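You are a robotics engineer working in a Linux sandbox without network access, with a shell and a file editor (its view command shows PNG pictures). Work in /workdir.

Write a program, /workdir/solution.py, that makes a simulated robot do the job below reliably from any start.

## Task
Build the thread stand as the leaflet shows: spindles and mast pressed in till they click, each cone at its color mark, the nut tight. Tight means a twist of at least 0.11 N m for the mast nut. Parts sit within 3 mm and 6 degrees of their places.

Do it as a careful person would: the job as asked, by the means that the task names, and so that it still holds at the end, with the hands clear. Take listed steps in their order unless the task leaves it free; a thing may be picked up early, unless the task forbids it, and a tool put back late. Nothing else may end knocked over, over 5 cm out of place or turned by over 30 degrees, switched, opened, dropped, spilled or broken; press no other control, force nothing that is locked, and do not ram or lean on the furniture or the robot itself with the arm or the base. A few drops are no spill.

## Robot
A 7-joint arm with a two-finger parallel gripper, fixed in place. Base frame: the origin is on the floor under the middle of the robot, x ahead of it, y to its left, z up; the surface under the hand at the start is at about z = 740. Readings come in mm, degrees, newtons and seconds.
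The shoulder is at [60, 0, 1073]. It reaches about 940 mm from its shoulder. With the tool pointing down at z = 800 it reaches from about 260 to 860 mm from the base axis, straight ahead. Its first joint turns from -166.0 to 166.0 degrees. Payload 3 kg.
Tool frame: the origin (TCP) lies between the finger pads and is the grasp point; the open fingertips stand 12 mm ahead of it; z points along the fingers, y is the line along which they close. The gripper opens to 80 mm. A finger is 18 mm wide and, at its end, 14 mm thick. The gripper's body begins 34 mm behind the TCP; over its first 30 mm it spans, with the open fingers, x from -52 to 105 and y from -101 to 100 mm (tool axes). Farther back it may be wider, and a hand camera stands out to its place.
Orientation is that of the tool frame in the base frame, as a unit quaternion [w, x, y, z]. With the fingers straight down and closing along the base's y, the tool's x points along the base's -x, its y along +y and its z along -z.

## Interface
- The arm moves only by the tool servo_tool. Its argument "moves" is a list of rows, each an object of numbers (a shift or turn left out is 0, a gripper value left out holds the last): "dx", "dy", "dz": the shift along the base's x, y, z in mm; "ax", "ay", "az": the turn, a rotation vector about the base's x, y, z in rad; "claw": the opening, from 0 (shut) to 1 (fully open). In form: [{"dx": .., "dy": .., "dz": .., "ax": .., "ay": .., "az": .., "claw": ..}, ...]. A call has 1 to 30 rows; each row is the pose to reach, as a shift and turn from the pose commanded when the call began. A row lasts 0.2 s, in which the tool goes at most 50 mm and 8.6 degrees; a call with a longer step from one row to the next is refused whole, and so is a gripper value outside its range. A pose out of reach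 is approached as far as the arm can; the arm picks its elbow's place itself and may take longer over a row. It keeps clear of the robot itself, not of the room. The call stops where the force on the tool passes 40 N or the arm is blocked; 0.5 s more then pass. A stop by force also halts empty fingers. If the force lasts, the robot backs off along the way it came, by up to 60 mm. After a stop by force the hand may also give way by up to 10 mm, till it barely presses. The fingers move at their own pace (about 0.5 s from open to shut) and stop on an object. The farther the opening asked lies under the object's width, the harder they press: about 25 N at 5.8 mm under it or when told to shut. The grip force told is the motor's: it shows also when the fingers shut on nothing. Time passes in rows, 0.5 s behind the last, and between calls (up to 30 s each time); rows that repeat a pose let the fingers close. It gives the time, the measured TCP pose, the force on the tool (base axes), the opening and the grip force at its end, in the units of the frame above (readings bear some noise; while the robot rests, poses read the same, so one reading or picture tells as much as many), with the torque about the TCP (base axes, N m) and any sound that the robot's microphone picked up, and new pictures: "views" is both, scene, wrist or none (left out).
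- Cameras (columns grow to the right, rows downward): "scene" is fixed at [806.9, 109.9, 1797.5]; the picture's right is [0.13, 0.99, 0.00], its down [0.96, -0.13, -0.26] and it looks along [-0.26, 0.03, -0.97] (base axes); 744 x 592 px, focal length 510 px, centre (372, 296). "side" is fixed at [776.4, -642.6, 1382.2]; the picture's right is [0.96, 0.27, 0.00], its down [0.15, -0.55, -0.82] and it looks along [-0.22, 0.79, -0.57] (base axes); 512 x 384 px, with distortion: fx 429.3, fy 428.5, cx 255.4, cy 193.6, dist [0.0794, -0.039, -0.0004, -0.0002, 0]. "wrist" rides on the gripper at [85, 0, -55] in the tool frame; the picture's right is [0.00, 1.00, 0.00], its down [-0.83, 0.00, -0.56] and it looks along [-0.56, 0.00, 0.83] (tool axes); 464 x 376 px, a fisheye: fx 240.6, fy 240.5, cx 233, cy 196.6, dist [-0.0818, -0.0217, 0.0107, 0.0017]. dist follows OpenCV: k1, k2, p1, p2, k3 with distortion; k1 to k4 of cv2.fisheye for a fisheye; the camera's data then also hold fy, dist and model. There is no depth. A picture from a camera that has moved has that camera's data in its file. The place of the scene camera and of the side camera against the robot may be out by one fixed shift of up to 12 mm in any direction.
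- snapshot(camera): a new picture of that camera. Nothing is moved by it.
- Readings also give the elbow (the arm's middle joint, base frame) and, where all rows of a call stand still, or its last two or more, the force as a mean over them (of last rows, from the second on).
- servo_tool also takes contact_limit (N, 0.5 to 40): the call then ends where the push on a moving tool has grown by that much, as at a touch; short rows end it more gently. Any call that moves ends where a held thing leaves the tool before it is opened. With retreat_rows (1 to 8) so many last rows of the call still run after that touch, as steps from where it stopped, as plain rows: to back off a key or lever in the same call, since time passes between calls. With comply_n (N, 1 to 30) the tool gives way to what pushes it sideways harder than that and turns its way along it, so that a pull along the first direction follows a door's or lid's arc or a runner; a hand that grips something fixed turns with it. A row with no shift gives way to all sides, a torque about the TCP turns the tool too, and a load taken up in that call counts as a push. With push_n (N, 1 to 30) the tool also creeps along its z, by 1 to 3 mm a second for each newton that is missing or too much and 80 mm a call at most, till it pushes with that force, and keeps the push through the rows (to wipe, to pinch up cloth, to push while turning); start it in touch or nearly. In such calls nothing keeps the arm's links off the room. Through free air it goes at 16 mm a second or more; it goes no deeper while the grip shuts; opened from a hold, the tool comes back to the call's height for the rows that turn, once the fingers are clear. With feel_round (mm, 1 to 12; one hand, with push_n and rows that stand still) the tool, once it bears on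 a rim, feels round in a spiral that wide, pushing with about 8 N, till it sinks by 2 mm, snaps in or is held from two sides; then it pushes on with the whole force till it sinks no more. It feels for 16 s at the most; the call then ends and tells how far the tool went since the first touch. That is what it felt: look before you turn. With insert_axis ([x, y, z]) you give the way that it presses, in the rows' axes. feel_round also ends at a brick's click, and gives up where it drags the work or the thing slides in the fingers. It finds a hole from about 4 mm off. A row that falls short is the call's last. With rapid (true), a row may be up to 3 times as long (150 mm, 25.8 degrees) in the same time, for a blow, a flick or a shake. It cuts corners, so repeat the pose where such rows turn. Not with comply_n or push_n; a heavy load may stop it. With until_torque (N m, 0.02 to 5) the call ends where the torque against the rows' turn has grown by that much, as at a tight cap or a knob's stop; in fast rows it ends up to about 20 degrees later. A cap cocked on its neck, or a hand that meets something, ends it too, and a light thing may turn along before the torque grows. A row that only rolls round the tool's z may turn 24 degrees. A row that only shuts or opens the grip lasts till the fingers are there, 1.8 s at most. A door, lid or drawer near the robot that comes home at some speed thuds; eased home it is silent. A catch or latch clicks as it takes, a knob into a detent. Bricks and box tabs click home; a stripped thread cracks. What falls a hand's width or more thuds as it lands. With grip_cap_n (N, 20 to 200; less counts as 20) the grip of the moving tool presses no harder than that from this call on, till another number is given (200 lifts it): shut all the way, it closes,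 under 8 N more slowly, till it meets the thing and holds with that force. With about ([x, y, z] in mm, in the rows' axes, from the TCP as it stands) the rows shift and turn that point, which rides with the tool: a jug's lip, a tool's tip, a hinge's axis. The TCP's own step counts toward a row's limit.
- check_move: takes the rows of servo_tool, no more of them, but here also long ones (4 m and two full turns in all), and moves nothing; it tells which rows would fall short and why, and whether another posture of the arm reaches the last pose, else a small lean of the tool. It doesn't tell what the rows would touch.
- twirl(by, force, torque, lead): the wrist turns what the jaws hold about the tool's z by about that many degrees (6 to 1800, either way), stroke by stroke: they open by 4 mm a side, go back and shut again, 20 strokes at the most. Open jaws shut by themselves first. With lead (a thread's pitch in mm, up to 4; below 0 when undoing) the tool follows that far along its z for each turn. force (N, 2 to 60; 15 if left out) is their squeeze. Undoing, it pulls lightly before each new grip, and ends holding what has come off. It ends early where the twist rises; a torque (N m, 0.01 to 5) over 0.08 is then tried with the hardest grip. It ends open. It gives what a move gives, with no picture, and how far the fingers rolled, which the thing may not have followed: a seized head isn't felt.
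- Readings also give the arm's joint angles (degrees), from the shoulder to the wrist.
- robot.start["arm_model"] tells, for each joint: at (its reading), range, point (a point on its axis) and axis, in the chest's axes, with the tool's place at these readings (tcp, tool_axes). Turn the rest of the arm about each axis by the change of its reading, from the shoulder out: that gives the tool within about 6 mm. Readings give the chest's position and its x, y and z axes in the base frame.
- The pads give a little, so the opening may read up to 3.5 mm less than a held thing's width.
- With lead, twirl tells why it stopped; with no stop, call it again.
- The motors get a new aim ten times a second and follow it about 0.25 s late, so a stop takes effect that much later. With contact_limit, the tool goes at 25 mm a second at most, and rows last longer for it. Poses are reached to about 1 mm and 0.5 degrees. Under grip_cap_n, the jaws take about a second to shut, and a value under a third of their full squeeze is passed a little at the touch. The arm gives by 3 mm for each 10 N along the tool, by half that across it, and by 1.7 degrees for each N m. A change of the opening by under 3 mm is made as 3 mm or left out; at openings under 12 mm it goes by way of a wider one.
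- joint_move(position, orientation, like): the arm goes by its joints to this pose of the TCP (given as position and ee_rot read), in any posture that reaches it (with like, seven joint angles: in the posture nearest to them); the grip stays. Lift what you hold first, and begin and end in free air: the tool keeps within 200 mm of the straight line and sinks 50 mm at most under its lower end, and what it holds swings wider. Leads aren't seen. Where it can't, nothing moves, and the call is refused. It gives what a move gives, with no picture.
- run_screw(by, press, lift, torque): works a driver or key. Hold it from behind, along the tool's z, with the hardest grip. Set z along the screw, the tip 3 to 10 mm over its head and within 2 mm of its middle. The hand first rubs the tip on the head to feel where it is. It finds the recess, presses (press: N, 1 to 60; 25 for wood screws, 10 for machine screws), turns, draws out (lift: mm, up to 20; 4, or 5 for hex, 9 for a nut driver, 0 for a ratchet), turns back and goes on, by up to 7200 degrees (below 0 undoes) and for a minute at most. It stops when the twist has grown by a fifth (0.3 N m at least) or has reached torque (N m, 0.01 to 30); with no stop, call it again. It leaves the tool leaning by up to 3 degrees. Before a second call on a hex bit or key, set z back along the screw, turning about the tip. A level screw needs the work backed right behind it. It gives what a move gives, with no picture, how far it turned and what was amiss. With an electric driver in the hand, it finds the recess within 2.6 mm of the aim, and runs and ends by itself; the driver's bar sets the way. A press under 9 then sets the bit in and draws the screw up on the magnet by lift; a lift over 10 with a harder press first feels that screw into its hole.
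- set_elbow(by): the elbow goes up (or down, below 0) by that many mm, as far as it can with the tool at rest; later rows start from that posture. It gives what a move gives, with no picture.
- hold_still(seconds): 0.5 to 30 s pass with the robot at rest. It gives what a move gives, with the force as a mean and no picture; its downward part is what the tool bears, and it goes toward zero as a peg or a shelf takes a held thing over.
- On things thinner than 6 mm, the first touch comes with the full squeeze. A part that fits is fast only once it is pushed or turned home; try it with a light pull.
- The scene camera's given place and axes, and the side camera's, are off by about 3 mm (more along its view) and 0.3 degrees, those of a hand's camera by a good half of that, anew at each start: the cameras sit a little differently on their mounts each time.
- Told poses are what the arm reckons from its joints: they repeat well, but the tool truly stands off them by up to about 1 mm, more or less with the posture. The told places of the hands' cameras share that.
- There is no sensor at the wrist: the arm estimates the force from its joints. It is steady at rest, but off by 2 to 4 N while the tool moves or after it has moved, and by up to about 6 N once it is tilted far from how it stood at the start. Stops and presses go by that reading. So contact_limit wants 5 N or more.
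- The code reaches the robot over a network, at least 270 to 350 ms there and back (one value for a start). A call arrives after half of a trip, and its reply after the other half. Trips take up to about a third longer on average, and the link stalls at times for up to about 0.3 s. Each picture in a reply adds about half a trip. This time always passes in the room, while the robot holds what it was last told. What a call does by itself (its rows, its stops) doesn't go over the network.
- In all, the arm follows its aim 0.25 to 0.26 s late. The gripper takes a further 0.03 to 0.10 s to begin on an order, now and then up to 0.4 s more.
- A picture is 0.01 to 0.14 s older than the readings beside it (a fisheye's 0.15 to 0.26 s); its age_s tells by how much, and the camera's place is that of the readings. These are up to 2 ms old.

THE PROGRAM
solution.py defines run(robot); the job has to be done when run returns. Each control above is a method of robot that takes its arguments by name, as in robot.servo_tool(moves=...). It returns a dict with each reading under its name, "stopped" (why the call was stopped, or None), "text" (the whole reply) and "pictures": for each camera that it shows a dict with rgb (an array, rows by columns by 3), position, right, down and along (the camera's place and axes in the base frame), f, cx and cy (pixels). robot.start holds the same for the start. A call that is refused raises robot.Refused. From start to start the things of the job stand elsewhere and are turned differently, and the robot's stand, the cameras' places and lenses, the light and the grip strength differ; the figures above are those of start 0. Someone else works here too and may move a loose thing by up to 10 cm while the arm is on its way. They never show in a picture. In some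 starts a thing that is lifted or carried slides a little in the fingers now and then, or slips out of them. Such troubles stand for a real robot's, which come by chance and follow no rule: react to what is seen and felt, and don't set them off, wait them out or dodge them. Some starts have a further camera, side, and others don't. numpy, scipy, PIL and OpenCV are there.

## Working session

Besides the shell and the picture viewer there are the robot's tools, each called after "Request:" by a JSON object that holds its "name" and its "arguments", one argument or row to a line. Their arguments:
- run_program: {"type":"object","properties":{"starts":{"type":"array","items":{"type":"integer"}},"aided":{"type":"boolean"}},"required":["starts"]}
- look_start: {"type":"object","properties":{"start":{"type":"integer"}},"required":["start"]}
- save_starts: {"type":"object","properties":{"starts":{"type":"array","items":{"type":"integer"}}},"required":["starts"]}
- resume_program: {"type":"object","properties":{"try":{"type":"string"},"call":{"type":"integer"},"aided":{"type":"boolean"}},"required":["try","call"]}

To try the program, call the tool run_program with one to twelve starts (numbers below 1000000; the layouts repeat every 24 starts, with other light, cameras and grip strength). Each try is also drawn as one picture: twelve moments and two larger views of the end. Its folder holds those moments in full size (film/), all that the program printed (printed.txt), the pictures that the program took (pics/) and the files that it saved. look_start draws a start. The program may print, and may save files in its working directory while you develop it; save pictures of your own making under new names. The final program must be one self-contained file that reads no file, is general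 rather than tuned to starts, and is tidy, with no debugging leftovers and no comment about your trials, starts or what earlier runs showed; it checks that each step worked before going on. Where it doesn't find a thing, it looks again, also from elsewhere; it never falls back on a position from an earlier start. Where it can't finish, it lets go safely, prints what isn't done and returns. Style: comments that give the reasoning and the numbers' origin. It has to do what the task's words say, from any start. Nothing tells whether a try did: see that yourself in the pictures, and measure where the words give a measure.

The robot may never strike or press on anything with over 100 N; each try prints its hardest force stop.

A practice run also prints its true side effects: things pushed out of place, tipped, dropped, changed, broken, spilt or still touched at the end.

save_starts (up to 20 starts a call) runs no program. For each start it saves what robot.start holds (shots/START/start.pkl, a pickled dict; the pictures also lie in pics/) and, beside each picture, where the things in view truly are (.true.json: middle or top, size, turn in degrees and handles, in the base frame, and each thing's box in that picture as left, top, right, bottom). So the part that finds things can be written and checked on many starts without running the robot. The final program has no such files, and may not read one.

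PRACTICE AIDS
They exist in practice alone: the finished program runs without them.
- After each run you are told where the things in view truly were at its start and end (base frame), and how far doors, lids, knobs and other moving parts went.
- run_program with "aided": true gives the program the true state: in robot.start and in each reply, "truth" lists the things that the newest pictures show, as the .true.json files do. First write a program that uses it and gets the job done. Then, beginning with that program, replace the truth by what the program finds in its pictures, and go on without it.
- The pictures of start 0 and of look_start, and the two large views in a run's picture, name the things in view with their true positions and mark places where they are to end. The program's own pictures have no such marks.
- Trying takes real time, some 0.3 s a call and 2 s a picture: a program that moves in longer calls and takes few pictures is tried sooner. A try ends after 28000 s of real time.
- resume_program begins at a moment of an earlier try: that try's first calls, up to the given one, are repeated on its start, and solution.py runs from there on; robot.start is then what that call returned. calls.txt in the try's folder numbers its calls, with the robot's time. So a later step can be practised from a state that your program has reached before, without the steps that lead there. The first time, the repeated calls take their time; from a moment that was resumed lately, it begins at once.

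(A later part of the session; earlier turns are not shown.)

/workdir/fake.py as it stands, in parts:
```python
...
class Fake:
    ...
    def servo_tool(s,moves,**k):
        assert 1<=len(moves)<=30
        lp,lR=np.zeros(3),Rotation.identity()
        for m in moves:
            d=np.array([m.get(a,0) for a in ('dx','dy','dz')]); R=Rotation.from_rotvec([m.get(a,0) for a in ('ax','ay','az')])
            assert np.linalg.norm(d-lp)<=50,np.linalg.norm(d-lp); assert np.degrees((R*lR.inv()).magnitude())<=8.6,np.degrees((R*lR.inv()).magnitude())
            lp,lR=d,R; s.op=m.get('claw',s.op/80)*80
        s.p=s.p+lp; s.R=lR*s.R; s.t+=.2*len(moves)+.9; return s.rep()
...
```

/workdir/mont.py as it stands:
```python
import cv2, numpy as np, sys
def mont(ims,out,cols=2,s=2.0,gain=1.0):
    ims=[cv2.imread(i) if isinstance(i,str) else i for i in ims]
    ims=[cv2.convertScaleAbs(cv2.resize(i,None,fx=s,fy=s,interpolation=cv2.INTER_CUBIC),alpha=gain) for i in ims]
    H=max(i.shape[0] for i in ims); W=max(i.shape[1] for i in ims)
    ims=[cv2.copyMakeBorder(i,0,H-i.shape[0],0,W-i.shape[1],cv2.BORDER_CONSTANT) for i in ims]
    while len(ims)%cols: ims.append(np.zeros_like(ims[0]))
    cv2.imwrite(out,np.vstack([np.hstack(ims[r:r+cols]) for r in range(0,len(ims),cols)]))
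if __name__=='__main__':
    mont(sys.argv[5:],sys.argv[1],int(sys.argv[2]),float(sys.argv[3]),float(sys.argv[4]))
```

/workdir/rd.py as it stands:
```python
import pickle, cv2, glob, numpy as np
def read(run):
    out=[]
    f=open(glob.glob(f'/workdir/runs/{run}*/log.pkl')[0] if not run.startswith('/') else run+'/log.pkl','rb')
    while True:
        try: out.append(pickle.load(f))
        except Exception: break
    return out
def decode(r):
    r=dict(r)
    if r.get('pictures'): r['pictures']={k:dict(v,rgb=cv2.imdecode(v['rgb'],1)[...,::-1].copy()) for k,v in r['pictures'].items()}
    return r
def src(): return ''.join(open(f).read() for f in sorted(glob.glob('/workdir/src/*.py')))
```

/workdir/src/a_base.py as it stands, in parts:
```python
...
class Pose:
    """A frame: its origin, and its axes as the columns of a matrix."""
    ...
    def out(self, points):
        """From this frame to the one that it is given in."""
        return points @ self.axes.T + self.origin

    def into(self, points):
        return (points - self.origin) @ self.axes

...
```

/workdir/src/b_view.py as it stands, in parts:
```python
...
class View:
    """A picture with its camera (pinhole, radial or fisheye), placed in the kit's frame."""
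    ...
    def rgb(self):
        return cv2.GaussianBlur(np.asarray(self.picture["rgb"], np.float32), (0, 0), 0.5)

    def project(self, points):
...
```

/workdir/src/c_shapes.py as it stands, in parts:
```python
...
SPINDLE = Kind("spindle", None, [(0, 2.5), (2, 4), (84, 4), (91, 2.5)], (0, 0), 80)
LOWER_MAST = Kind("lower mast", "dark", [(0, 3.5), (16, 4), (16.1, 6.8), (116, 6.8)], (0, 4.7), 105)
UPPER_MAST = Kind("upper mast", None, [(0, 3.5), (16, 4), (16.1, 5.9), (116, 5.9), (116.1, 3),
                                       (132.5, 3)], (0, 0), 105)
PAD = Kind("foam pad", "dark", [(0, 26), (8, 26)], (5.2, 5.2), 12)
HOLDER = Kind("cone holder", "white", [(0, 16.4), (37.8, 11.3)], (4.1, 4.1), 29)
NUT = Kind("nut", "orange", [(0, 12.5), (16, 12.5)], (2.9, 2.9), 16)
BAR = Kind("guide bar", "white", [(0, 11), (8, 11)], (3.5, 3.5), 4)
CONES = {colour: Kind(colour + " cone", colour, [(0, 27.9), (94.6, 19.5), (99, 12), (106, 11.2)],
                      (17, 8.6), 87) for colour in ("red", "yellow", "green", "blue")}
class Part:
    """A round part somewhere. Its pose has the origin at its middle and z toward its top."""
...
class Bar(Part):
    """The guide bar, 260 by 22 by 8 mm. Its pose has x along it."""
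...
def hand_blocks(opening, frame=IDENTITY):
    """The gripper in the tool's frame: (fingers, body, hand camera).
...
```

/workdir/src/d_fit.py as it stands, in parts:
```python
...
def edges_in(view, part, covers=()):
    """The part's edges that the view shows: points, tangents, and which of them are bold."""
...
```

```bash
cd /workdir && cut -c1-190 runs/011_start53/log.txt | sed -n 150,196p | grep -v "^$"; echo ......; cut -c1-190 runs/011_start0/log.txt | grep -v "^$" | sed -n '/look_at foam/,$p' | head -40; echo; grep -h "FAILED\|height_over" runs/011_start59/log.txt | cut -c1-150 | head -20; tail -3 runs/011_start59/log.txt | cut -c1-250
```

```text
[406 t632] brought cone holder ('head 45 lean 1', 'goal z', np.float64(808.0), 'short', 9, 'off', array([0.4, 0.3]))
[407 t636]     servo_tool {'contact_limit': 6} z 818.1 F [4.7 0.4 1.6] op 26.8 []
[410 t639] height_over cone holder 2.0 L 0.72 true-est [0.2 0.1 1.1] T0
[410 t639] BUILT cone holder 
[415 t647] look_at lower mast [-224.9  -10.8  808.9] T0.3/-33 L 0.94 was [-0.3  0.  -0. ] 
[419 t651] look_again lower mast [-224.9  -10.8  808.9] T0.3/-24 L 0.71 was [ 0.  -0.1  0. ] 
[423 t656]     servo_tool {'contact_limit': 7} z 856.0 F [-0.8  2.2  0. ] op 31.9 []
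[425 t659] TOOK lower mast head -180 lean 0 slant 0 op 14.1 34.5 load [-0.2 -0.  -0.3]
[428 t665] check_load lower mast L 0.75 -> 0.79 shift [-0.1  0.2 -0.5] foot [ 0.1  0.3 -0.5] turn [-0.1  0.1 -0.1] 
[429 t667] brought lower mast ('head 150 lean 0', 'goal z', np.float64(859.3), 'short', 0, 'off', array([-0. , -0.1]))
[430 t669]     servo_tool {'contact_limit': 7} z 861.3 F [0.2 2.4 1. ] op 14.1 ['stopped in row 6: touch']
[431 t671]     servo_tool {'contact_limit': 28} z 859.9 F [-4.4 -0.6 21.3] op 14.1 ['heard: snap']
[433 t674] BUILT lower mast 
[438 t680] look_at FAILED Lost it isn't where it was last seen yellow cone [ 396.5 -182.9  801.9] T0.0/132
[438 t680] take FAILED Lost it isn't where it was last seen yellow cone [ 396.5 -182.9  801.9] T0.0/132
[445 t690] noted ['yellow cone [ 396.4 -183.   802.6] T0.0/152']
[450 t695] look_at yellow cone [ 396.4 -182.9  802.2] T0.0/145 L 0.97 was [-0.1 -0.1  0.5] true-est [ 0.  -0.3 -0.2] T0
[454 t699] look_again yellow cone [ 396.3 -183.1  802.6] T0.0/143 L 0.83 was [ 0.1  0.2 -0.4] true-est [ 0.1 -0.1 -0.6] T0
[458 t705]     servo_tool {'contact_limit': 7} z 836.6 F [1.9 0.5 0.3] op 60.1 []
[460 t709] TOOK yellow cone head 45 lean 0 slant 0 op 41.1 33.9 load [ 0.2 -0.   0.1]
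[463 t715] check_load yellow cone L 0.67 -> 0.69 shift [ 0.1  0.3 -0.5] foot [-0.4  0.6 -0.5] turn [-0.2 -0.3  0.1] true-est [-0.2  0.9 -0.2] T0
[464 t718] brought yellow cone ('head 90 lean 0', 'goal z', np.float64(865.6), 'short', 0, 'off', array([0.5, 0.2]))
[465 t722]     servo_tool {'contact_limit': 6} z 867.4 F [0.5 0.7 0. ] op 40.9 ['stopped in row 15: touch']
[468 t725] height_over yellow cone 1.0 L 0.84 true-est [0.3 0.8 1. ] T0
[468 t725] BUILT yellow cone 
[473 t731] look_at green cone [234.9 -54.2 802.3] T0.0/-70 L 0.96 was [ 0.4 -0.6  1.1] true-est [-0.1 -0.9 -0.3] T0
[477 t734] look_again green cone [234.9 -54.3 802.5] T0.0/-46 L 0.83 was [-0.   0.1 -0.2] true-est [-0.2 -0.8 -0.5] T0
[481 t740]     servo_tool {'contact_limit': 7} z 836.6 F [-0.7  0.7  0.1] op 60.1 []
[483 t744] TOOK green cone head 60 lean 0 slant 0 op 41.8 33.6 load [ 0.1 -0.   0.4]
[486 t749] check_load green cone L 0.68 -> 0.68 shift [ 0.4  0.2 -0.6] foot [ 1.7  0.6 -0.6] turn [-0.3  0.9  0. ] true-est [ 0.3  0.8 -0.5] T0
[487 t751] brought green cone ('head 45 lean 1', 'goal z', np.float64(865.8), 'short', 0, 'off', array([ 0.2, -0.1]))
[488 t755]     servo_tool {'contact_limit': 6} z 867.1 F [0.6 1.4 0.6] op 41.8 ['stopped in row 15: touch']
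[491 t759] height_over green cone 2.0 L 0.77 true-est [0.3 1.  1. ] T0
[491 t759] BUILT green cone 
[496 t764] look_at FAILED Lost it isn't where it was last seen red cone [ 235.2 -159.2  802.6] T0.0/-143
[496 t764] take FAILED Lost it isn't where it was last seen red cone [ 235.2 -159.2  802.6] T0.0/-143
[503 t775] noted ['red cone [ 235.3 -159.7  802.2] T0.0/-103']
[508 t779] look_at FAILED Lost it isn't where it was last seen red cone [ 235.3 -159.7  802.2] T0.0/-103
[508 t779] take FAILED Lost it isn't where it was last seen red cone [ 235.3 -159.7  802.2] T0.0/-103
[515 t790] noted ['red cone [ 235.2 -159.7  802.5] T0.0/-156']
[520 t794] look_at FAILED Lost it isn't where it was last seen red cone [ 235.2 -159.7  802.5] T0.0/-156
[520 t794] take FAILED Lost it isn't where it was last seen red cone [ 235.2 -159.7  802.5] T0.0/-156
[527 t805] noted ['red cone [ 235.  -159.7  802.5] T0.0/-120']
......
[160 t252] look_at foam pad [-402.8 -165.7  753.2] T7.9/34 L 0.91 was [ 0.1 -0.3  0.6] true-est [ 0.3 -0.  -0.2] T0
[164 t256] look_again foam pad [-403.1 -165.7  753.4] T0.5/-150 L 0.91 was [ 0.2 -0.  -0.2] true-est [ 0.6 -0.  -0.4] T0
[168 t259] look_again foam pad [-403.  -165.7  753. ] T0.5/179 L 0.91 was [-0.   0.1  0.4] true-est [ 0.6  0.  -0. ] T0
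[172 t263]     servo_tool {'contact_limit': 7} z 762.7 F [ 0.1 -0.1  2.3] op 70.4 []
[173 t265]     servo_tool {} z 763.0 F [ 0.2 -0.1  2.3] op 43.6 ['stopped in row 2: the held thing left the tool']
[175 t268] take FAILED Lost the fingers closed to 44 mm foam pad [-402.7 -165.9  753.8] T2.4/107
[182 t279] noted ['foam pad [-359.8  -69.5  753.3] T0.0/114', 'foam pad [-306.9 -165.6  753.5] T0.0/123', 'foam pad [-197.8  -93.4  753.1] T0.0/67', 'foam pad [-402.9 -166.   753.2] T2.6/100
[187 t285] look_at foam pad [-307.  -165.3  752.9] T0.0/119 L 0.91 was [ 0.2 -0.2  0.5] true-est [-0.7 -0.2  0.1] T0
[191 t288] look_again foam pad [-306.9 -165.3  753.2] T0.0/73 L 0.93 was [-0.1  0.  -0.3] true-est [-0.8 -0.2 -0.2] T0
[195 t293]     servo_tool {'contact_limit': 7} z 762.6 F [0.7 0.1 2.1] op 70.2 []
[196 t294]     servo_tool {} z 762.4 F [ 0.6 -0.1  2.1] op 42.8 ['stopped in row 2: the held thing left the tool']
[198 t297] take FAILED Lost the fingers closed to 43 mm foam pad [-306.9 -165.6  753.5] T0.0/123
[205 t306] noted ['foam pad [-359.8  -69.5  753.3] T0.0/114', 'foam pad [-197.8  -93.4  753.1] T0.0/67', 'foam pad [-402.9 -166.   753.2] T2.6/100', 'foam pad [-308.  -167.5  752.8] T0.0/50'
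[210 t312] look_at foam pad [-360.2  -69.5  753.1] T0.0/148 L 0.9 was [0.4 0.  0.2] true-est [-0.   0.  -0.1] T0
[214 t316] look_again FAILED Lost it isn't where it was last seen foam pad [-360.2  -69.5  753.1] T0.0/148
[214 t316] take FAILED Lost it isn't where it was last seen foam pad [-359.8  -69.5  753.3] T0.0/114
[221 t325] noted ['foam pad [-197.8  -93.4  753.1] T0.0/67', 'foam pad [-402.9 -166.   753.2] T2.6/100', 'foam pad [-308.  -167.5  752.8] T0.0/50', 'foam pad [-276.3  -89.5  753.2] T0.0/18']
[226 t330] look_at foam pad [-402.9 -165.7  753.3] T3.5/120 L 0.91 was [-0.  -0.3 -0. ] true-est [-0.3 -0.7 -0.3] T0
[230 t334] look_again foam pad [-402.8 -165.8  753.4] T0.6/65 L 0.89 was [-0.1  0.  -0.1] true-est [-0.4 -0.6 -0.4] T0
[234 t338]     servo_tool {'contact_limit': 7} z 761.9 F [1.1 0.  1.3] op 69.8 []
[235 t340]     servo_tool {} z 762.1 F [1.  0.  0.9] op 43.6 ['stopped in row 2: the held thing left the tool']
[237 t343] take FAILED Lost the fingers closed to 44 mm foam pad [-402.9 -166.   753.2] T2.6/100
[244 t352] noted ['foam pad [-197.8  -93.4  753.1] T0.0/67', 'foam pad [-308.  -167.5  752.8] T0.0/50', 'foam pad [-276.3  -89.5  753.2] T0.0/18', 'foam pad [-402.6 -166.1  752.8] T2.2/92']
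[249 t358] look_at foam pad [-276.5  -89.1  753. ] T0.0/135 L 0.93 was [ 0.2 -0.4  0.1] true-est [-0.2  0.  -0. ] T0
[253 t362] look_again foam pad [-276.3  -89.   753.4] T0.0/52 L 0.9 was [-0.2 -0.1 -0.3] true-est [-0.5 -0.1 -0.4] T0
[257 t366]     servo_tool {'contact_limit': 7} z 761.9 F [ 0.2 -0.1  2.1] op 70.4 []
[258 t368]     servo_tool {} z 762.1 F [0.2 0.  2. ] op 39.8 ['stopped in row 2: the held thing left the tool']
[260 t371] take FAILED Lost the fingers closed to 40 mm foam pad [-276.3  -89.5  753.2] T0.0/18
[267 t380] noted ['foam pad [-197.8  -93.4  753.1] T0.0/67', 'foam pad [-308.  -167.5  752.8] T0.0/50', 'foam pad [-402.6 -166.1  752.8] T2.2/92', 'foam pad [-276.5  -89.   753. ] T0.0/46']
[272 t385] look_at foam pad [-402.9 -165.8  752.9] T6.5/169 L 0.91 was [ 0.3 -0.3 -0.1] true-est [-0.3 -0.6  0.1] T0
[276 t389] look_again foam pad [-402.8 -165.8  753. ] T0.4/109 L 0.88 was [-0.1  0.  -0.2] true-est [-0.4 -0.6 -0. ] T0
[280 t393] look_again foam pad [-402.9 -165.8  753.3] T0.9/129 L 0.78 was [ 0.1 -0.  -0.3] true-est [-0.3 -0.6 -0.3] T0
[284 t397]     servo_tool {'contact_limit': 7} z 762.1 F [0.6 0.4 2.3] op 70.4 []
[285 t399]     servo_tool {} z 762.4 F [0.6 0.6 2.1] op 42.1 ['stopped in row 2: the held thing left the tool']
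[287 t402] take FAILED Lost the fingers closed to 42 mm foam pad [-402.6 -166.1  752.8] T2.2/92
[294 t411] noted ['foam pad [-197.8  -93.4  753.1] T0.0/67', 'foam pad [-308.  -167.5  752.8] T0.0/50', 'foam pad [-276.5  -89.   753. ] T0.0/46', 'foam pad [-402.5 -166.1  753.1] T3.3/126']
[299 t416] look_at foam pad [-402.6 -165.8  752.8] T6.0/163 L 0.91 was [ 0.1 -0.4  0.3] true-est [0.1 0.1 0.2] T0
[303 t420] look_again foam pad [-402.5 -165.8  753.3] T0.5/102 L 0.89 was [-0.1 -0.  -0.5] true-est [ 0.   0.1 -0.3] T0
[307 t424] look_again foam pad [-402.7 -165.8  753.4] T0.9/137 L 0.74 was [ 0.2  0.  -0. ] true-est [ 0.2  0.1 -0.4] T0
[311 t428]     servo_tool {'contact_limit': 7} z 761.7 F [1.4 0.3 3.3] op 70.0 []

[172 t278] bring FAILED Slipped it slipped out of the fingers foam pad [-112.5 -127.   775. ] T0.0/0 spindle [-112.5 -127.   800.5] T0.0/0
[172 t278] build_in FAILED Slipped it slipped out of the fingers foam pad [-112.5 -127.   775. ] T0.0/0 spindle [-112.5 -127.   800.5] T0.0/0
[203 t320] height_over foam pad 0.0 L 0.89 true-est [-0.5  0.  -0. ] T0
[226 t349] height_over foam pad -1.0 L 0.86 true-est [-0.5  0.  -0. ] T0
[249 t381] height_over foam pad 1.0 L 0.93 true-est [ 0.5  0.  -0. ] T0
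[258 t394] look_again FAILED Lost it isn't where it was last seen foam pad [-332.    46.5  749.8] T11.7/93
[258 t394] take FAILED Lost it isn't where it was last seen foam pad [-332.    46.5  750.6] T15.4/89
[281 t422] take FAILED Lost the fingers closed to 44 mm foam pad [-362.6  116.   743.9] T0.0/78
[311 t464] height_over foam pad 0.0 L 0.95 true-est [ 0.5  0.1 -0. ] T0
[334 t495] height_over cone holder 1.5 L 0.76 true-est [0.5 1.  1.1] T0
[357 t528] height_over cone holder 0.5 L 0.75 true-est [0.5 0.  1.1] T0
[383 t564] height_over cone holder -0.5 L 0.84 true-est [-0.5 -1.   1.1] T0
[409 t603] height_over cone holder 0.5 L 0.89 true-est [-0.5  0.1  1.1] T0
[437 t644] look_at FAILED Lost it isn't where it was last seen yellow cone [ 376.2 -224.7  801.5] T0.0/-123
[437 t644] take FAILED Lost it isn't where it was last seen yellow cone [ 376.2 -224.7  801.5] T0.0/-123
[470 t692] height_over yellow cone 1.0 L 0.78 true-est [0.5 2.  1. ] T0
[493 t726] height_over green cone 2.0 L 0.81 true-est [1.5 1.  1. ] T0
[498 t731] look_at FAILED Lost it isn't where it was last seen red cone [ 235.1 -160.   802.2] T0.0/-147
[498 t731] take FAILED Lost it isn't where it was last seen red cone [ 235.1 -160.   802.2] T0.0/-147
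[510 t746] look_at FAILED Lost it isn't where it was last seen red cone [ 235.  -160.   802.1] T0.0/-76
[582 t834] look_at FAILED Lost it isn't where it was last seen red cone [ 234.9 -160.1  802.3] T0.0/-157
[582 t834] take FAILED Lost it isn't where it was last seen red cone [ 234.9 -160.1  802.3] T0.0/-157
[584 t838]     servo_tool {} z 1005.3 F [ 2.5 -3.6 -0.1] op 53.4 ['out of reach, approached as far as the arm can: row 2 (row 2: the arm is stretched']
```

```bash
cd /workdir && cat > lg.py <<'E'
"""Views of a dev run: lg.load(run) -> {call number: View with .part, .things}."""
from rd import *
exec(src())
from mont import mont
np.set_printoptions(precision=1,suppress=True,linewidth=200)
KINDS={k.name:k for k in (SPINDLE,LOWER_MAST,UPPER_MAST,PAD,HOLDER,NUT,BAR,*CONES.values())}
def thing(t):
    p=Bar(t[1]) if t[0]=='guide bar' else Part(KINDS[t[0]],t[1]); p.pose=Pose(t[1],t[2]); return p
def load(run):
    L=read(run); out={}
    for i,(n,k,r) in enumerate(L):
        if n=='tag':
            r=decode(L[i-1][2]); kit=Pose(*k['kit']); v=View(r['pictures']['wrist'],kit,np.array(k['mount']),np.array(k['white']))
            v.tool=Pose(*k['tool']); f,b,_=hand_blocks(k['opening'],v.tool); v.hand=f+b[:3]; v.opening=k['opening']
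            v.part=k['part'] and thing(k['part']); v.things=[thing(t) for t in k['things']]
            v.truth=[dict(t,at=kit.into(np.array(t['centre'],float))) for t in r.get('truth',[])]; out[k['n']]=v
    return out
def draw(v,parts,covers=(),scale=2,crop=None,gain=1.3,col=(0,255,0),text=''):
    im=cv2.convertScaleAbs(cv2.resize(v.rgb[...,::-1].astype(np.uint8),None,fx=scale,fy=scale,interpolation=cv2.INTER_CUBIC),alpha=gain)
    for p in parts:
        pts,_,bold,_=edges_in(v,p,covers)
        for q,b in zip((v.project(pts)+.5)*scale-.5,bold): cv2.circle(im,tuple(np.round(q).astype(int).tolist()),1,col if b else (255,0,255),-1)
    if crop:
        c=(v.project(parts[0].middle)*scale).astype(int); im=cv2.copyMakeBorder(im,crop,crop,crop,crop,0); c=np.clip(c,0,np.array(im.shape[1::-1])-2*crop-1); im=im[c[1]:c[1]+2*crop,c[0]:c[0]+2*crop].copy()
    cv2.putText(im,str(text),(4,16),0,.55,(0,255,255),1)
    return im
if __name__=='__main__':
    import sys
    V=load(sys.argv[1]); sc=float(sys.argv[2]); ims=[]
    for n in map(int,sys.argv[3:]):
        v=V[max(k for k in V if k<=n)]; ims.append(draw(v,[v.part] if v.part else v.things,scale=sc,text=n))
    mont(ims,'v/a.png',min(len(ims),int(1900/(464*sc))),1)
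E
grep -n "FAILED" runs/011_start53/log.txt | sed -n 5,9p | cut -c1-140
```

```text
165:[438 t680] look_at FAILED Lost it isn't where it was last seen yellow cone [ 396.5 -182.9  801.9] T0.0/132
166:[438 t680] take FAILED Lost it isn't where it was last seen yellow cone [ 396.5 -182.9  801.9] T0.0/132
188:[496 t764] look_at FAILED Lost it isn't where it was last seen red cone [ 235.2 -159.2  802.6] T0.0/-143
189:[496 t764] take FAILED Lost it isn't where it was last seen red cone [ 235.2 -159.2  802.6] T0.0/-143
191:[508 t779] look_at FAILED Lost it isn't where it was last seen red cone [ 235.3 -159.7  802.2] T0.0/-103
```

```bash
cd /workdir && python3 - <<'E'
from rd import *
for run in ('011_start0','011_start59'):
    L=[x for x in read(run) if x[0] not in('tag','start')]
    for i,(n,k,r) in enumerate(L):
        if n=='servo_tool' and abs(k['moves'][0].get('claw',9)*80-44)<.1: print(run[-2:],i+1,r['opening'],r['finger_force'],r['force'],'|',(r['stopped'] or '')[:30],'| next',L[i+1][2].get('opening'),L[i+1][2].get('finger_force'))
print([x[2]['text'] for x in read('011_start0') if x[0]=='servo_tool' and 'left the' in x[2]['text']][0][-400:])
E
python3 lg.py 011_start53 1 438 496 174 197; grep -n "slipped" -B5 runs/011_start59/log.txt | head -8 | cut -c1-160
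```

```text
t0 173 43.6 0.3 [0.2, -0.1, 2.3] | stopped in row 2: the held thi | next 70.2 0.1
t0 196 42.8 4.3 [0.6, -0.1, 2.1] | stopped in row 2: the held thi | next 69.8 0.0
t0 235 43.6 0.1 [1.0, 0.0, 0.9] | stopped in row 2: the held thi | next 70.4 0.0
t0 258 39.8 14.0 [0.2, 0.0, 2.0] | stopped in row 2: the held thi | next 70.4 0.1
t0 285 42.1 2.3 [0.6, 0.6, 2.1] | stopped in row 2: the held thi | next 70.0 0.1
t0 312 39.8 13.2 [1.3, 0.4, 3.4] | stopped in row 2: the held thi | next 70.2 0.1
t0 335 43.2 4.9 [-0.3, 1.6, 2.1] | stopped in row 2: the held thi | next 43.0 4.2
t0 358 43.4 0.2 [0.6, 0.4, 2.3] | stopped in row 2: the held thi | next 70.0 0.2
t0 381 39.6 13.4 [1.9, 0.0, 2.1] | stopped in row 2: the held thi | next 70.4 0.0
t0 404 39.8 14.2 [0.4, -0.4, 1.5] | stopped in row 2: the held thi | next 70.4 0.0
t0 427 39.4 13.1 [0.2, 1.1, 2.3] | stopped in row 2: the held thi | next 70.4 0.1
t0 450 43.0 5.7 [0.9, 0.1, 3.1] | stopped in row 2: the held thi | next 70.0 0.2
t0 473 43.0 4.7 [0.5, 0.6, 2.3] | stopped in row 2: the held thi | next 70.0 0.1
t0 496 43.0 5.4 [-0.2, -0.9, 2.7] | stopped in row 2: the held thi | next 69.8 0.1
t0 523 42.7 5.3 [0.7, 0.2, 2.0] | stopped in row 2: the held thi | next 69.5 0.0
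59 169 44.5 4.5 [2.1, -1.4, 0.0] |  | next 44.5 3.2
59 194 44.2 3.4 [1.3, -0.9, 0.0] |  | next 44.2 3.4
59 217 43.5 4.0 [1.2, -1.8, 0.8] | stopped in row 2: the held thi | next 43.5 3.8
59 240 44.2 3.8 [2.5, -1.9, 0.2] |  | next 44.2 3.5
59 279 43.8 0.0 [0.0, -2.1, -0.1] | stopped in row 2: the held thi | next 69.8 0.1
59 302 44.8 4.5 [1.2, -1.9, 0.7] |  | next 44.8 5.3
]
torque: [0.06, 0.01, 0.08]
opening: 43.6
finger_force: 0.3
joint angles: [38.1, 30.2, 21.6, 134.6, -32.5, 20.1, -77.3]
elbow: [217.9, 163.0, 1307.4]
joints allow a turn about the tool's z of: [260.0, -150.0]
chest position: [0.0, -0.2, 1073.0]
chest axes: [[1.0, 0.0, 0.0], [0.0, 1.0, 0.0], [0.0, 0.0, 1.0]]
stopped in row 2: the held thing left the tool; the commanded pose is now the measured one
50-[160 t262] look_at foam pad [-232.9 -222.   752.8] T0.0/86 L 0.94 was [-0.  -0.3  0.5] true-est [-0.  -0.   0.2] T0
51-[164 t267] look_again foam pad [-233.  -221.9  753.1] T0.0/144 L 0.95 was [ 0.  -0.1 -0.3] true-est [-0.  -0.1 -0.1] T0
52-[168 t271]     servo_tool {'contact_limit': 7} z 762.0 F [ 2.1 -1.5  0. ] op 69.4 []
53-[170 t274] TOOK foam pad head 135 lean 0 slant 0 op 44.5 3.2 load [-0.3  0.   1.1]
54-[172 t278]     servo_tool {} z 888.2 F [ 0.5 -2.1 -0.8] op 43.5 ['heard: thud', 'stopped in row 8: the held thing left the tool']
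55:[172 t278] bring FAILED Slipped it slipped out of the fingers foam pad [-112.5 -127.   775. ] T0.0/0 spindle [-112.5 -127.   800.5] T0.0/0
56:[172 t278] build_in FAILED Slipped it slipped out of the fingers foam pad [-112.5 -127.   775. ] T0.0/0 spindle [-112.5 -127.   800.5] T0.0/0
```

View /workdir/v/a.png

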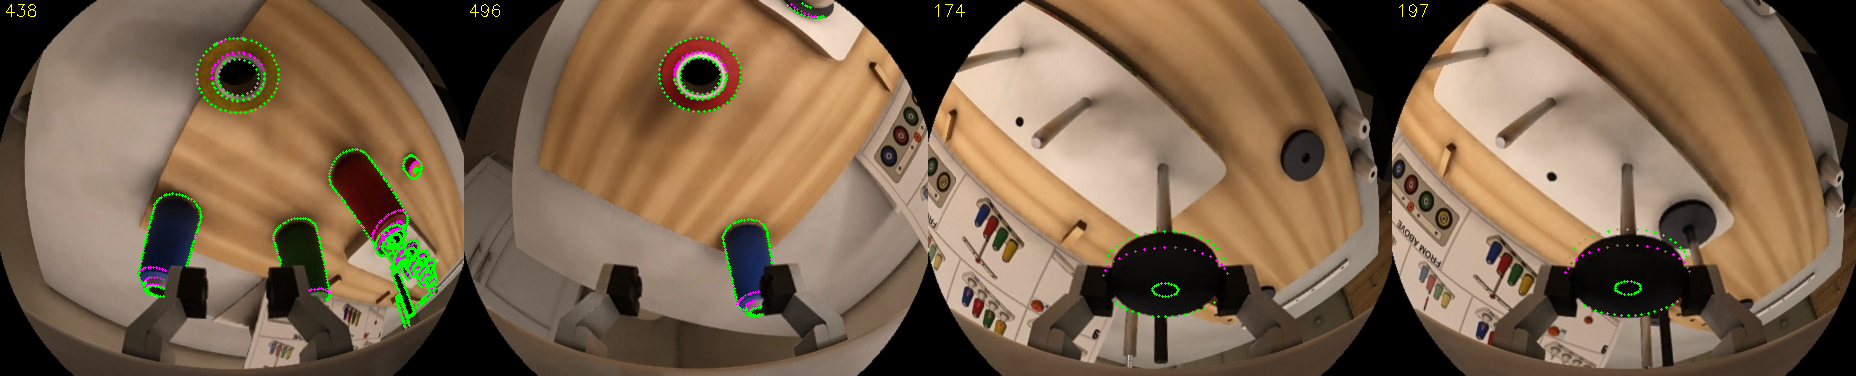

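```bash
cd /workdir && sed -n 170,176p runs/011_start0/calls.txt | cut -c1-150; cat > solution.py <<'E'
import numpy as np
def run(robot):
    def show(t,r):
        p=np.array(r['position']); c=[(np.array(x['centre'])-p,x['tilt']) for x in r.get('truth',[]) if 'pad' in x['name']]; c=min(c,key=lambda x:np.linalg.norm(x[0])) if c else None
        print(t,'t%.1f'%r['time'],r['opening'],r['finger_force'],'LEFT' if 'left' in (r['stopped'] or '') else '',(c[0].round(0),c[1]) if t=='up' and c else '',end=' | ')
    def claw(o,n=2,**k): r=robot.servo_tool(moves=[dict(claw=o/80)]*n,**k); show('c%s'%o,r); return r
    def test():
        r=robot.servo_tool(moves=[dict(dz=z) for z in (5,15,25,30,30)],views='wrist'); show('up',r)
        r=robot.servo_tool(moves=[dict(dz=z) for z in (-5,-15,-25,-30,-30)]); show('down',r)
        robot.servo_tool(moves=[dict(claw=70/80)]*3); print()
    for k in range(2):
        claw(44); claw(44); test()
        claw(47); test()
        claw(49); claw(46); claw(43); test()
        show('ramp',robot.servo_tool(moves=[dict(claw=o/80) for o in (56,56,52,52,48,48,45,45)])); test()
        claw(40); claw(40); test()
    claw(36); claw(36); test()
    claw(0,grip_cap_n=20); test()
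E
```

```text
170 260.5 s check_move
171 261.7 s servo_tool
172 263.4 s servo_tool
173 265.0 s servo_tool
174 266.4 s servo_tool
175 268.0 s servo_tool
176 269.6 s servo_tool
```

Request:
{"name": "resume_program", "arguments": {
  "try": "011_start0",
  "call": 172,
  "aided": true
}}

```text
start 0: the program ran to its end; ended at 360 s after 57 calls; force stops 2, the hardest at 70 N; side effects: none; picture: runs/012_start0/film.png
truly, at the start (base frame, mm): foam pad middle [370.0, 483.0, 753.0], turned -49.0 degrees; cone holder middle [379.0, 215.0, 768.0], turned 179.0 degrees; yellow thread cone middle [806.0, -137.0, 802.0], turned -66.0 degrees; foam pad middle [467.0, 351.0, 753.0], turned 126.0 degrees; cone holder middle [283.0, 195.0, 754.0], turned -44.0 degrees; green thread cone middle [800.0, 72.0, 802.0], turned -45.0 degrees; foam pad middle [272.0, 445.0, 753.0], turned -148.0 degrees; cone holder middle [439.0, 132.0, 768.0], turned 9.0 degrees; red thread cone middle [726.0, -2.0, 802.0], turned -45.0 degrees; foam pad middle [339.0, 378.0, 753.0], turned -155.0 degrees; cone holder middle [613.0, 12.0, 768.0], turned -10.0 degrees; blue thread cone middle [923.0, 51.0, 802.0], turned 125.0 degrees; thread guide bar middle [673.0, 277.0, 765.0], turned -45.0 degrees; spindle middle [394.0, 542.0, 794.0], turned -45.0 degrees; spindle middle [422.0, 514.0, 794.0], turned -45.0 degrees; spindle middle [450.0, 486.0, 794.0], turned -45.0 degrees
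truly, at the end (base frame, mm): foam pad middle [370.0, 483.0, 753.0], turned -49.0 degrees; cone holder middle [379.0, 215.0, 768.0], turned 179.0 degrees; yellow thread cone middle [806.0, -137.0, 802.0], turned -66.0 degrees; foam pad middle [467.0, 351.0, 753.0], turned 126.0 degrees; cone holder middle [283.0, 195.0, 754.0], turned -44.0 degrees; green thread cone middle [800.0, 72.0, 802.0], turned -45.0 degrees; foam pad middle [253.0, 465.0, 750.0], turned 173.0 degrees; cone holder middle [439.0, 132.0, 768.0], turned 9.0 degrees; red thread cone middle [726.0, -2.0, 802.0], turned -45.0 degrees; foam pad middle [339.0, 378.0, 753.0], turned -155.0 degrees; cone holder middle [613.0, 12.0, 768.0], turned -10.0 degrees; blue thread cone middle [923.0, 51.0, 802.0], turned 125.0 degrees; thread guide bar middle [187.0, 496.0, 744.0], turned 45.0 degrees; spindle middle [557.0, 214.0, 800.0], turned -89.0 degrees; spindle middle [610.0, 161.0, 800.0], turned -88.0 degrees; spindle middle [504.0, 267.0, 800.0], turned -74.0 degrees
c44 t265.0 43.6 0.4 LEFT  | c44 t266.2 45.4 3.6   | up t268.0 45.4 4.0  (array([ -0.,   0., -10.]), 0) | down t269.9 45.4 4.0   | 
c47 t273.0 41.9 10.2 LEFT  | up t274.8 46.8 0.1  (array([  1.,   0., -40.]), 0) | down t276.6 46.8 0.2   | 
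c49 t279.6 48.8 0.2   | c46 t280.8 45.7 0.2   | c43 t282.0 42.8 0.1   | up t283.8 42.8 0.1  (array([ -0.,   2., -47.]), 0) | down t285.8 42.8 0.1   | 
ramp t290.0 44.8 0.0   | up t291.8 44.8 0.2  (array([ -0.,   0., -47.]), 0) | down t293.7 44.8 0.2   | 
c40 t296.7 39.8 0.0   | c40 t297.9 39.8 0.1   | up t299.7 39.8 0.0  (array([  0.,  -0., -47.]), 0) | down t301.6 39.8 0.1   | 
c44 t305.0 43.7 0.0   | c44 t306.2 43.7 0.1   | up t308.1 43.7 0.2  (array([ -7.,  14., -49.]), 16) | down t310.0 43.7 0.1   | 
c47 t313.0 47.0 0.2   | up t314.9 46.8 0.1  (array([ -9.,  13., -49.]), 16) | down t316.9 46.8 0.1   | 
c49 t319.9 49.0 0.3   | c46 t321.1 45.9 0.0   | c43 t322.3 42.8 0.1   | up t324.1 42.8 0.2  (array([-12.,  14., -48.]), 15) | down t326.0 42.8 0.1   | 
ramp t330.2 45.0 0.5   | up t332.0 45.0 0.0  (array([-13.,  15., -49.]), 14) | down t333.9 45.0 0.0   | 
c40 t336.9 40.0 0.0   | c40 t338.2 40.0 0.1   | up t340.0 40.0 0.0  (array([-15.,  14., -50.]), 14) | down t342.0 40.0 0.2   | 
c36 t345.0 36.0 0.0   | c36 t346.2 36.0 0.1   | up t348.0 36.0 0.0  (array([-16.,  14., -50.]), 13) | down t349.9 36.2 0.2   | 
c0 t354.0 6.8 0.0   | up t355.8 6.8 0.1  (array([-19.,  20., -50.]), 12) | down t357.7 6.8 0.0   |
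```

```bash
cd /workdir && cat > solution.py <<'E'
import numpy as np
def run(robot):
    z0=robot.start['position'][2]; last=[robot.start]
    def show(t,r):
        last[0]=r
        p=np.array(r['position']); c=[(np.array(x['centre'])-p,x['tilt']) for x in r.get('truth',[]) if 'pad' in x['name']]; c=min(c,key=lambda x:np.linalg.norm(x[0])) if c else None
        print(t,r['opening'],r['finger_force'],'LEFT' if 'left' in (r['stopped'] or '') else '',(c[0].round(0).tolist(),c[1]) if t=='up' and c else '',end=' | ')
    def claw(o,n=2,**k): r=robot.servo_tool(moves=[dict(claw=o/80)]*n,**k); show('c%s'%o,r); return r
    def test():
        r=robot.servo_tool(moves=[dict(dz=z) for z in (5,15,20,20)],views='wrist'); show('up',r)
        if r['finger_force']<.8: robot.servo_tool(moves=[dict(claw=70/80)]*3)
        d=z0-r['position'][2]
        r=robot.servo_tool(moves=[dict(dz=d*k/5) for k in (1,2,3,4,5)],contact_limit=6); show('down',r)
        robot.servo_tool(moves=[dict(claw=70/80)]*3); print()
    for o in (44,42,44,40,42,38):
        for k in range(3):
            if not claw(o)['stopped']: break
        test()
    for k in range(2):
        show('ramp',robot.servo_tool(moves=[dict(claw=o/80) for o in (58,58,54,54,51,51,48,48,45,45,42,42)])); claw(42); test()
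    claw(0,grip_cap_n=20); claw(0); test()
E
```

```text
(no output)
```

Request:
{"name": "resume_program", "arguments": {
  "try": "011_start0",
  "call": 172,
  "aided": true
}}

```text
start 0: the program ran to its end; ended at 339 s after 44 calls; force stops 1, the hardest at 40 N; side effects: none; picture: runs/013_start0/film.png
truly, at the start (base frame, mm): foam pad middle [370.0, 483.0, 753.0], turned -49.0 degrees; cone holder middle [379.0, 215.0, 768.0], turned 179.0 degrees; yellow thread cone middle [806.0, -137.0, 802.0], turned -66.0 degrees; foam pad middle [467.0, 351.0, 753.0], turned 126.0 degrees; cone holder middle [283.0, 195.0, 754.0], turned -44.0 degrees; green thread cone middle [800.0, 72.0, 802.0], turned -45.0 degrees; foam pad middle [272.0, 445.0, 753.0], turned -148.0 degrees; cone holder middle [439.0, 132.0, 768.0], turned 9.0 degrees; red thread cone middle [726.0, -2.0, 802.0], turned -45.0 degrees; foam pad middle [339.0, 378.0, 753.0], turned -155.0 degrees; cone holder middle [613.0, 12.0, 768.0], turned -10.0 degrees; blue thread cone middle [923.0, 51.0, 802.0], turned 125.0 degrees; thread guide bar middle [673.0, 277.0, 765.0], turned -45.0 degrees; spindle middle [394.0, 542.0, 794.0], turned -45.0 degrees; spindle middle [422.0, 514.0, 794.0], turned -45.0 degrees; spindle middle [450.0, 486.0, 794.0], turned -45.0 degrees
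truly, at the end (base frame, mm): foam pad middle [370.0, 483.0, 753.0], turned -49.0 degrees; cone holder middle [379.0, 215.0, 768.0], turned 179.0 degrees; yellow thread cone middle [806.0, -137.0, 802.0], turned -66.0 degrees; foam pad middle [467.0, 351.0, 753.0], turned 126.0 degrees; cone holder middle [283.0, 195.0, 754.0], turned -44.0 degrees; green thread cone middle [800.0, 72.0, 802.0], turned -45.0 degrees; foam pad middle [276.0, 445.0, 753.0], turned -159.0 degrees; cone holder middle [439.0, 132.0, 768.0], turned 9.0 degrees; red thread cone middle [726.0, -2.0, 802.0], turned -45.0 degrees; foam pad middle [339.0, 378.0, 753.0], turned -155.0 degrees; cone holder middle [613.0, 12.0, 768.0], turned -10.0 degrees; blue thread cone middle [924.0, 51.0, 802.0], turned 125.0 degrees; thread guide bar middle [187.0, 496.0, 744.0], turned 45.0 degrees; spindle middle [557.0, 214.0, 800.0], turned -89.0 degrees; spindle middle [610.0, 161.0, 800.0], turned -88.0 degrees; spindle middle [504.0, 267.0, 800.0], turned -74.0 degrees
c44 43.6 0.4 LEFT  | c44 45.4 3.6   | up 45.4 4.0  ([0.0, -0.0, -10.0], 0) | down 45.4 3.8   | 
c42 42.5 7.8   | up 42.5 2.2 LEFT ([3.0, -1.0, -9.0], 0) | down 43.4 5.0   | 
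c44 39.4 11.9 LEFT  | c44 44.6 2.5   | up 40.7 2.4 LEFT ([4.0, -1.0, -11.0], 0) | down 44.3 0.1   | 
c40 40.3 0.0   | c40 40.3 0.0   | up 40.3 0.2  ([2.0, -3.0, -38.0], 0) | down 70.4 0.0   | 
c42 39.1 2.8 LEFT  | c42 43.6 4.4   | up 43.6 4.3  ([4.0, -1.0, -9.0], 0) | down 43.6 4.7   | 
c38 40.0 7.2   | up 40.1 8.3  ([4.0, -0.0, -10.0], 0) | down 40.1 8.2   | 
ramp 42.7 5.9   | c42 41.8 0.0 LEFT  | up 43.4 4.1  ([4.0, -0.0, -9.0], 0) | down 43.6 4.3   | 
ramp 40.1 12.2 LEFT  | c42 41.6 0.6 LEFT  | up 43.4 4.3  ([4.0, -1.0, -9.0], 0) | down 43.6 4.4   | 
c0 39.4 14.8   | c0 36.9 15.7   | up 36.9 15.8  ([4.0, -1.0, -9.0], 0) | down 36.9 15.3   |
```

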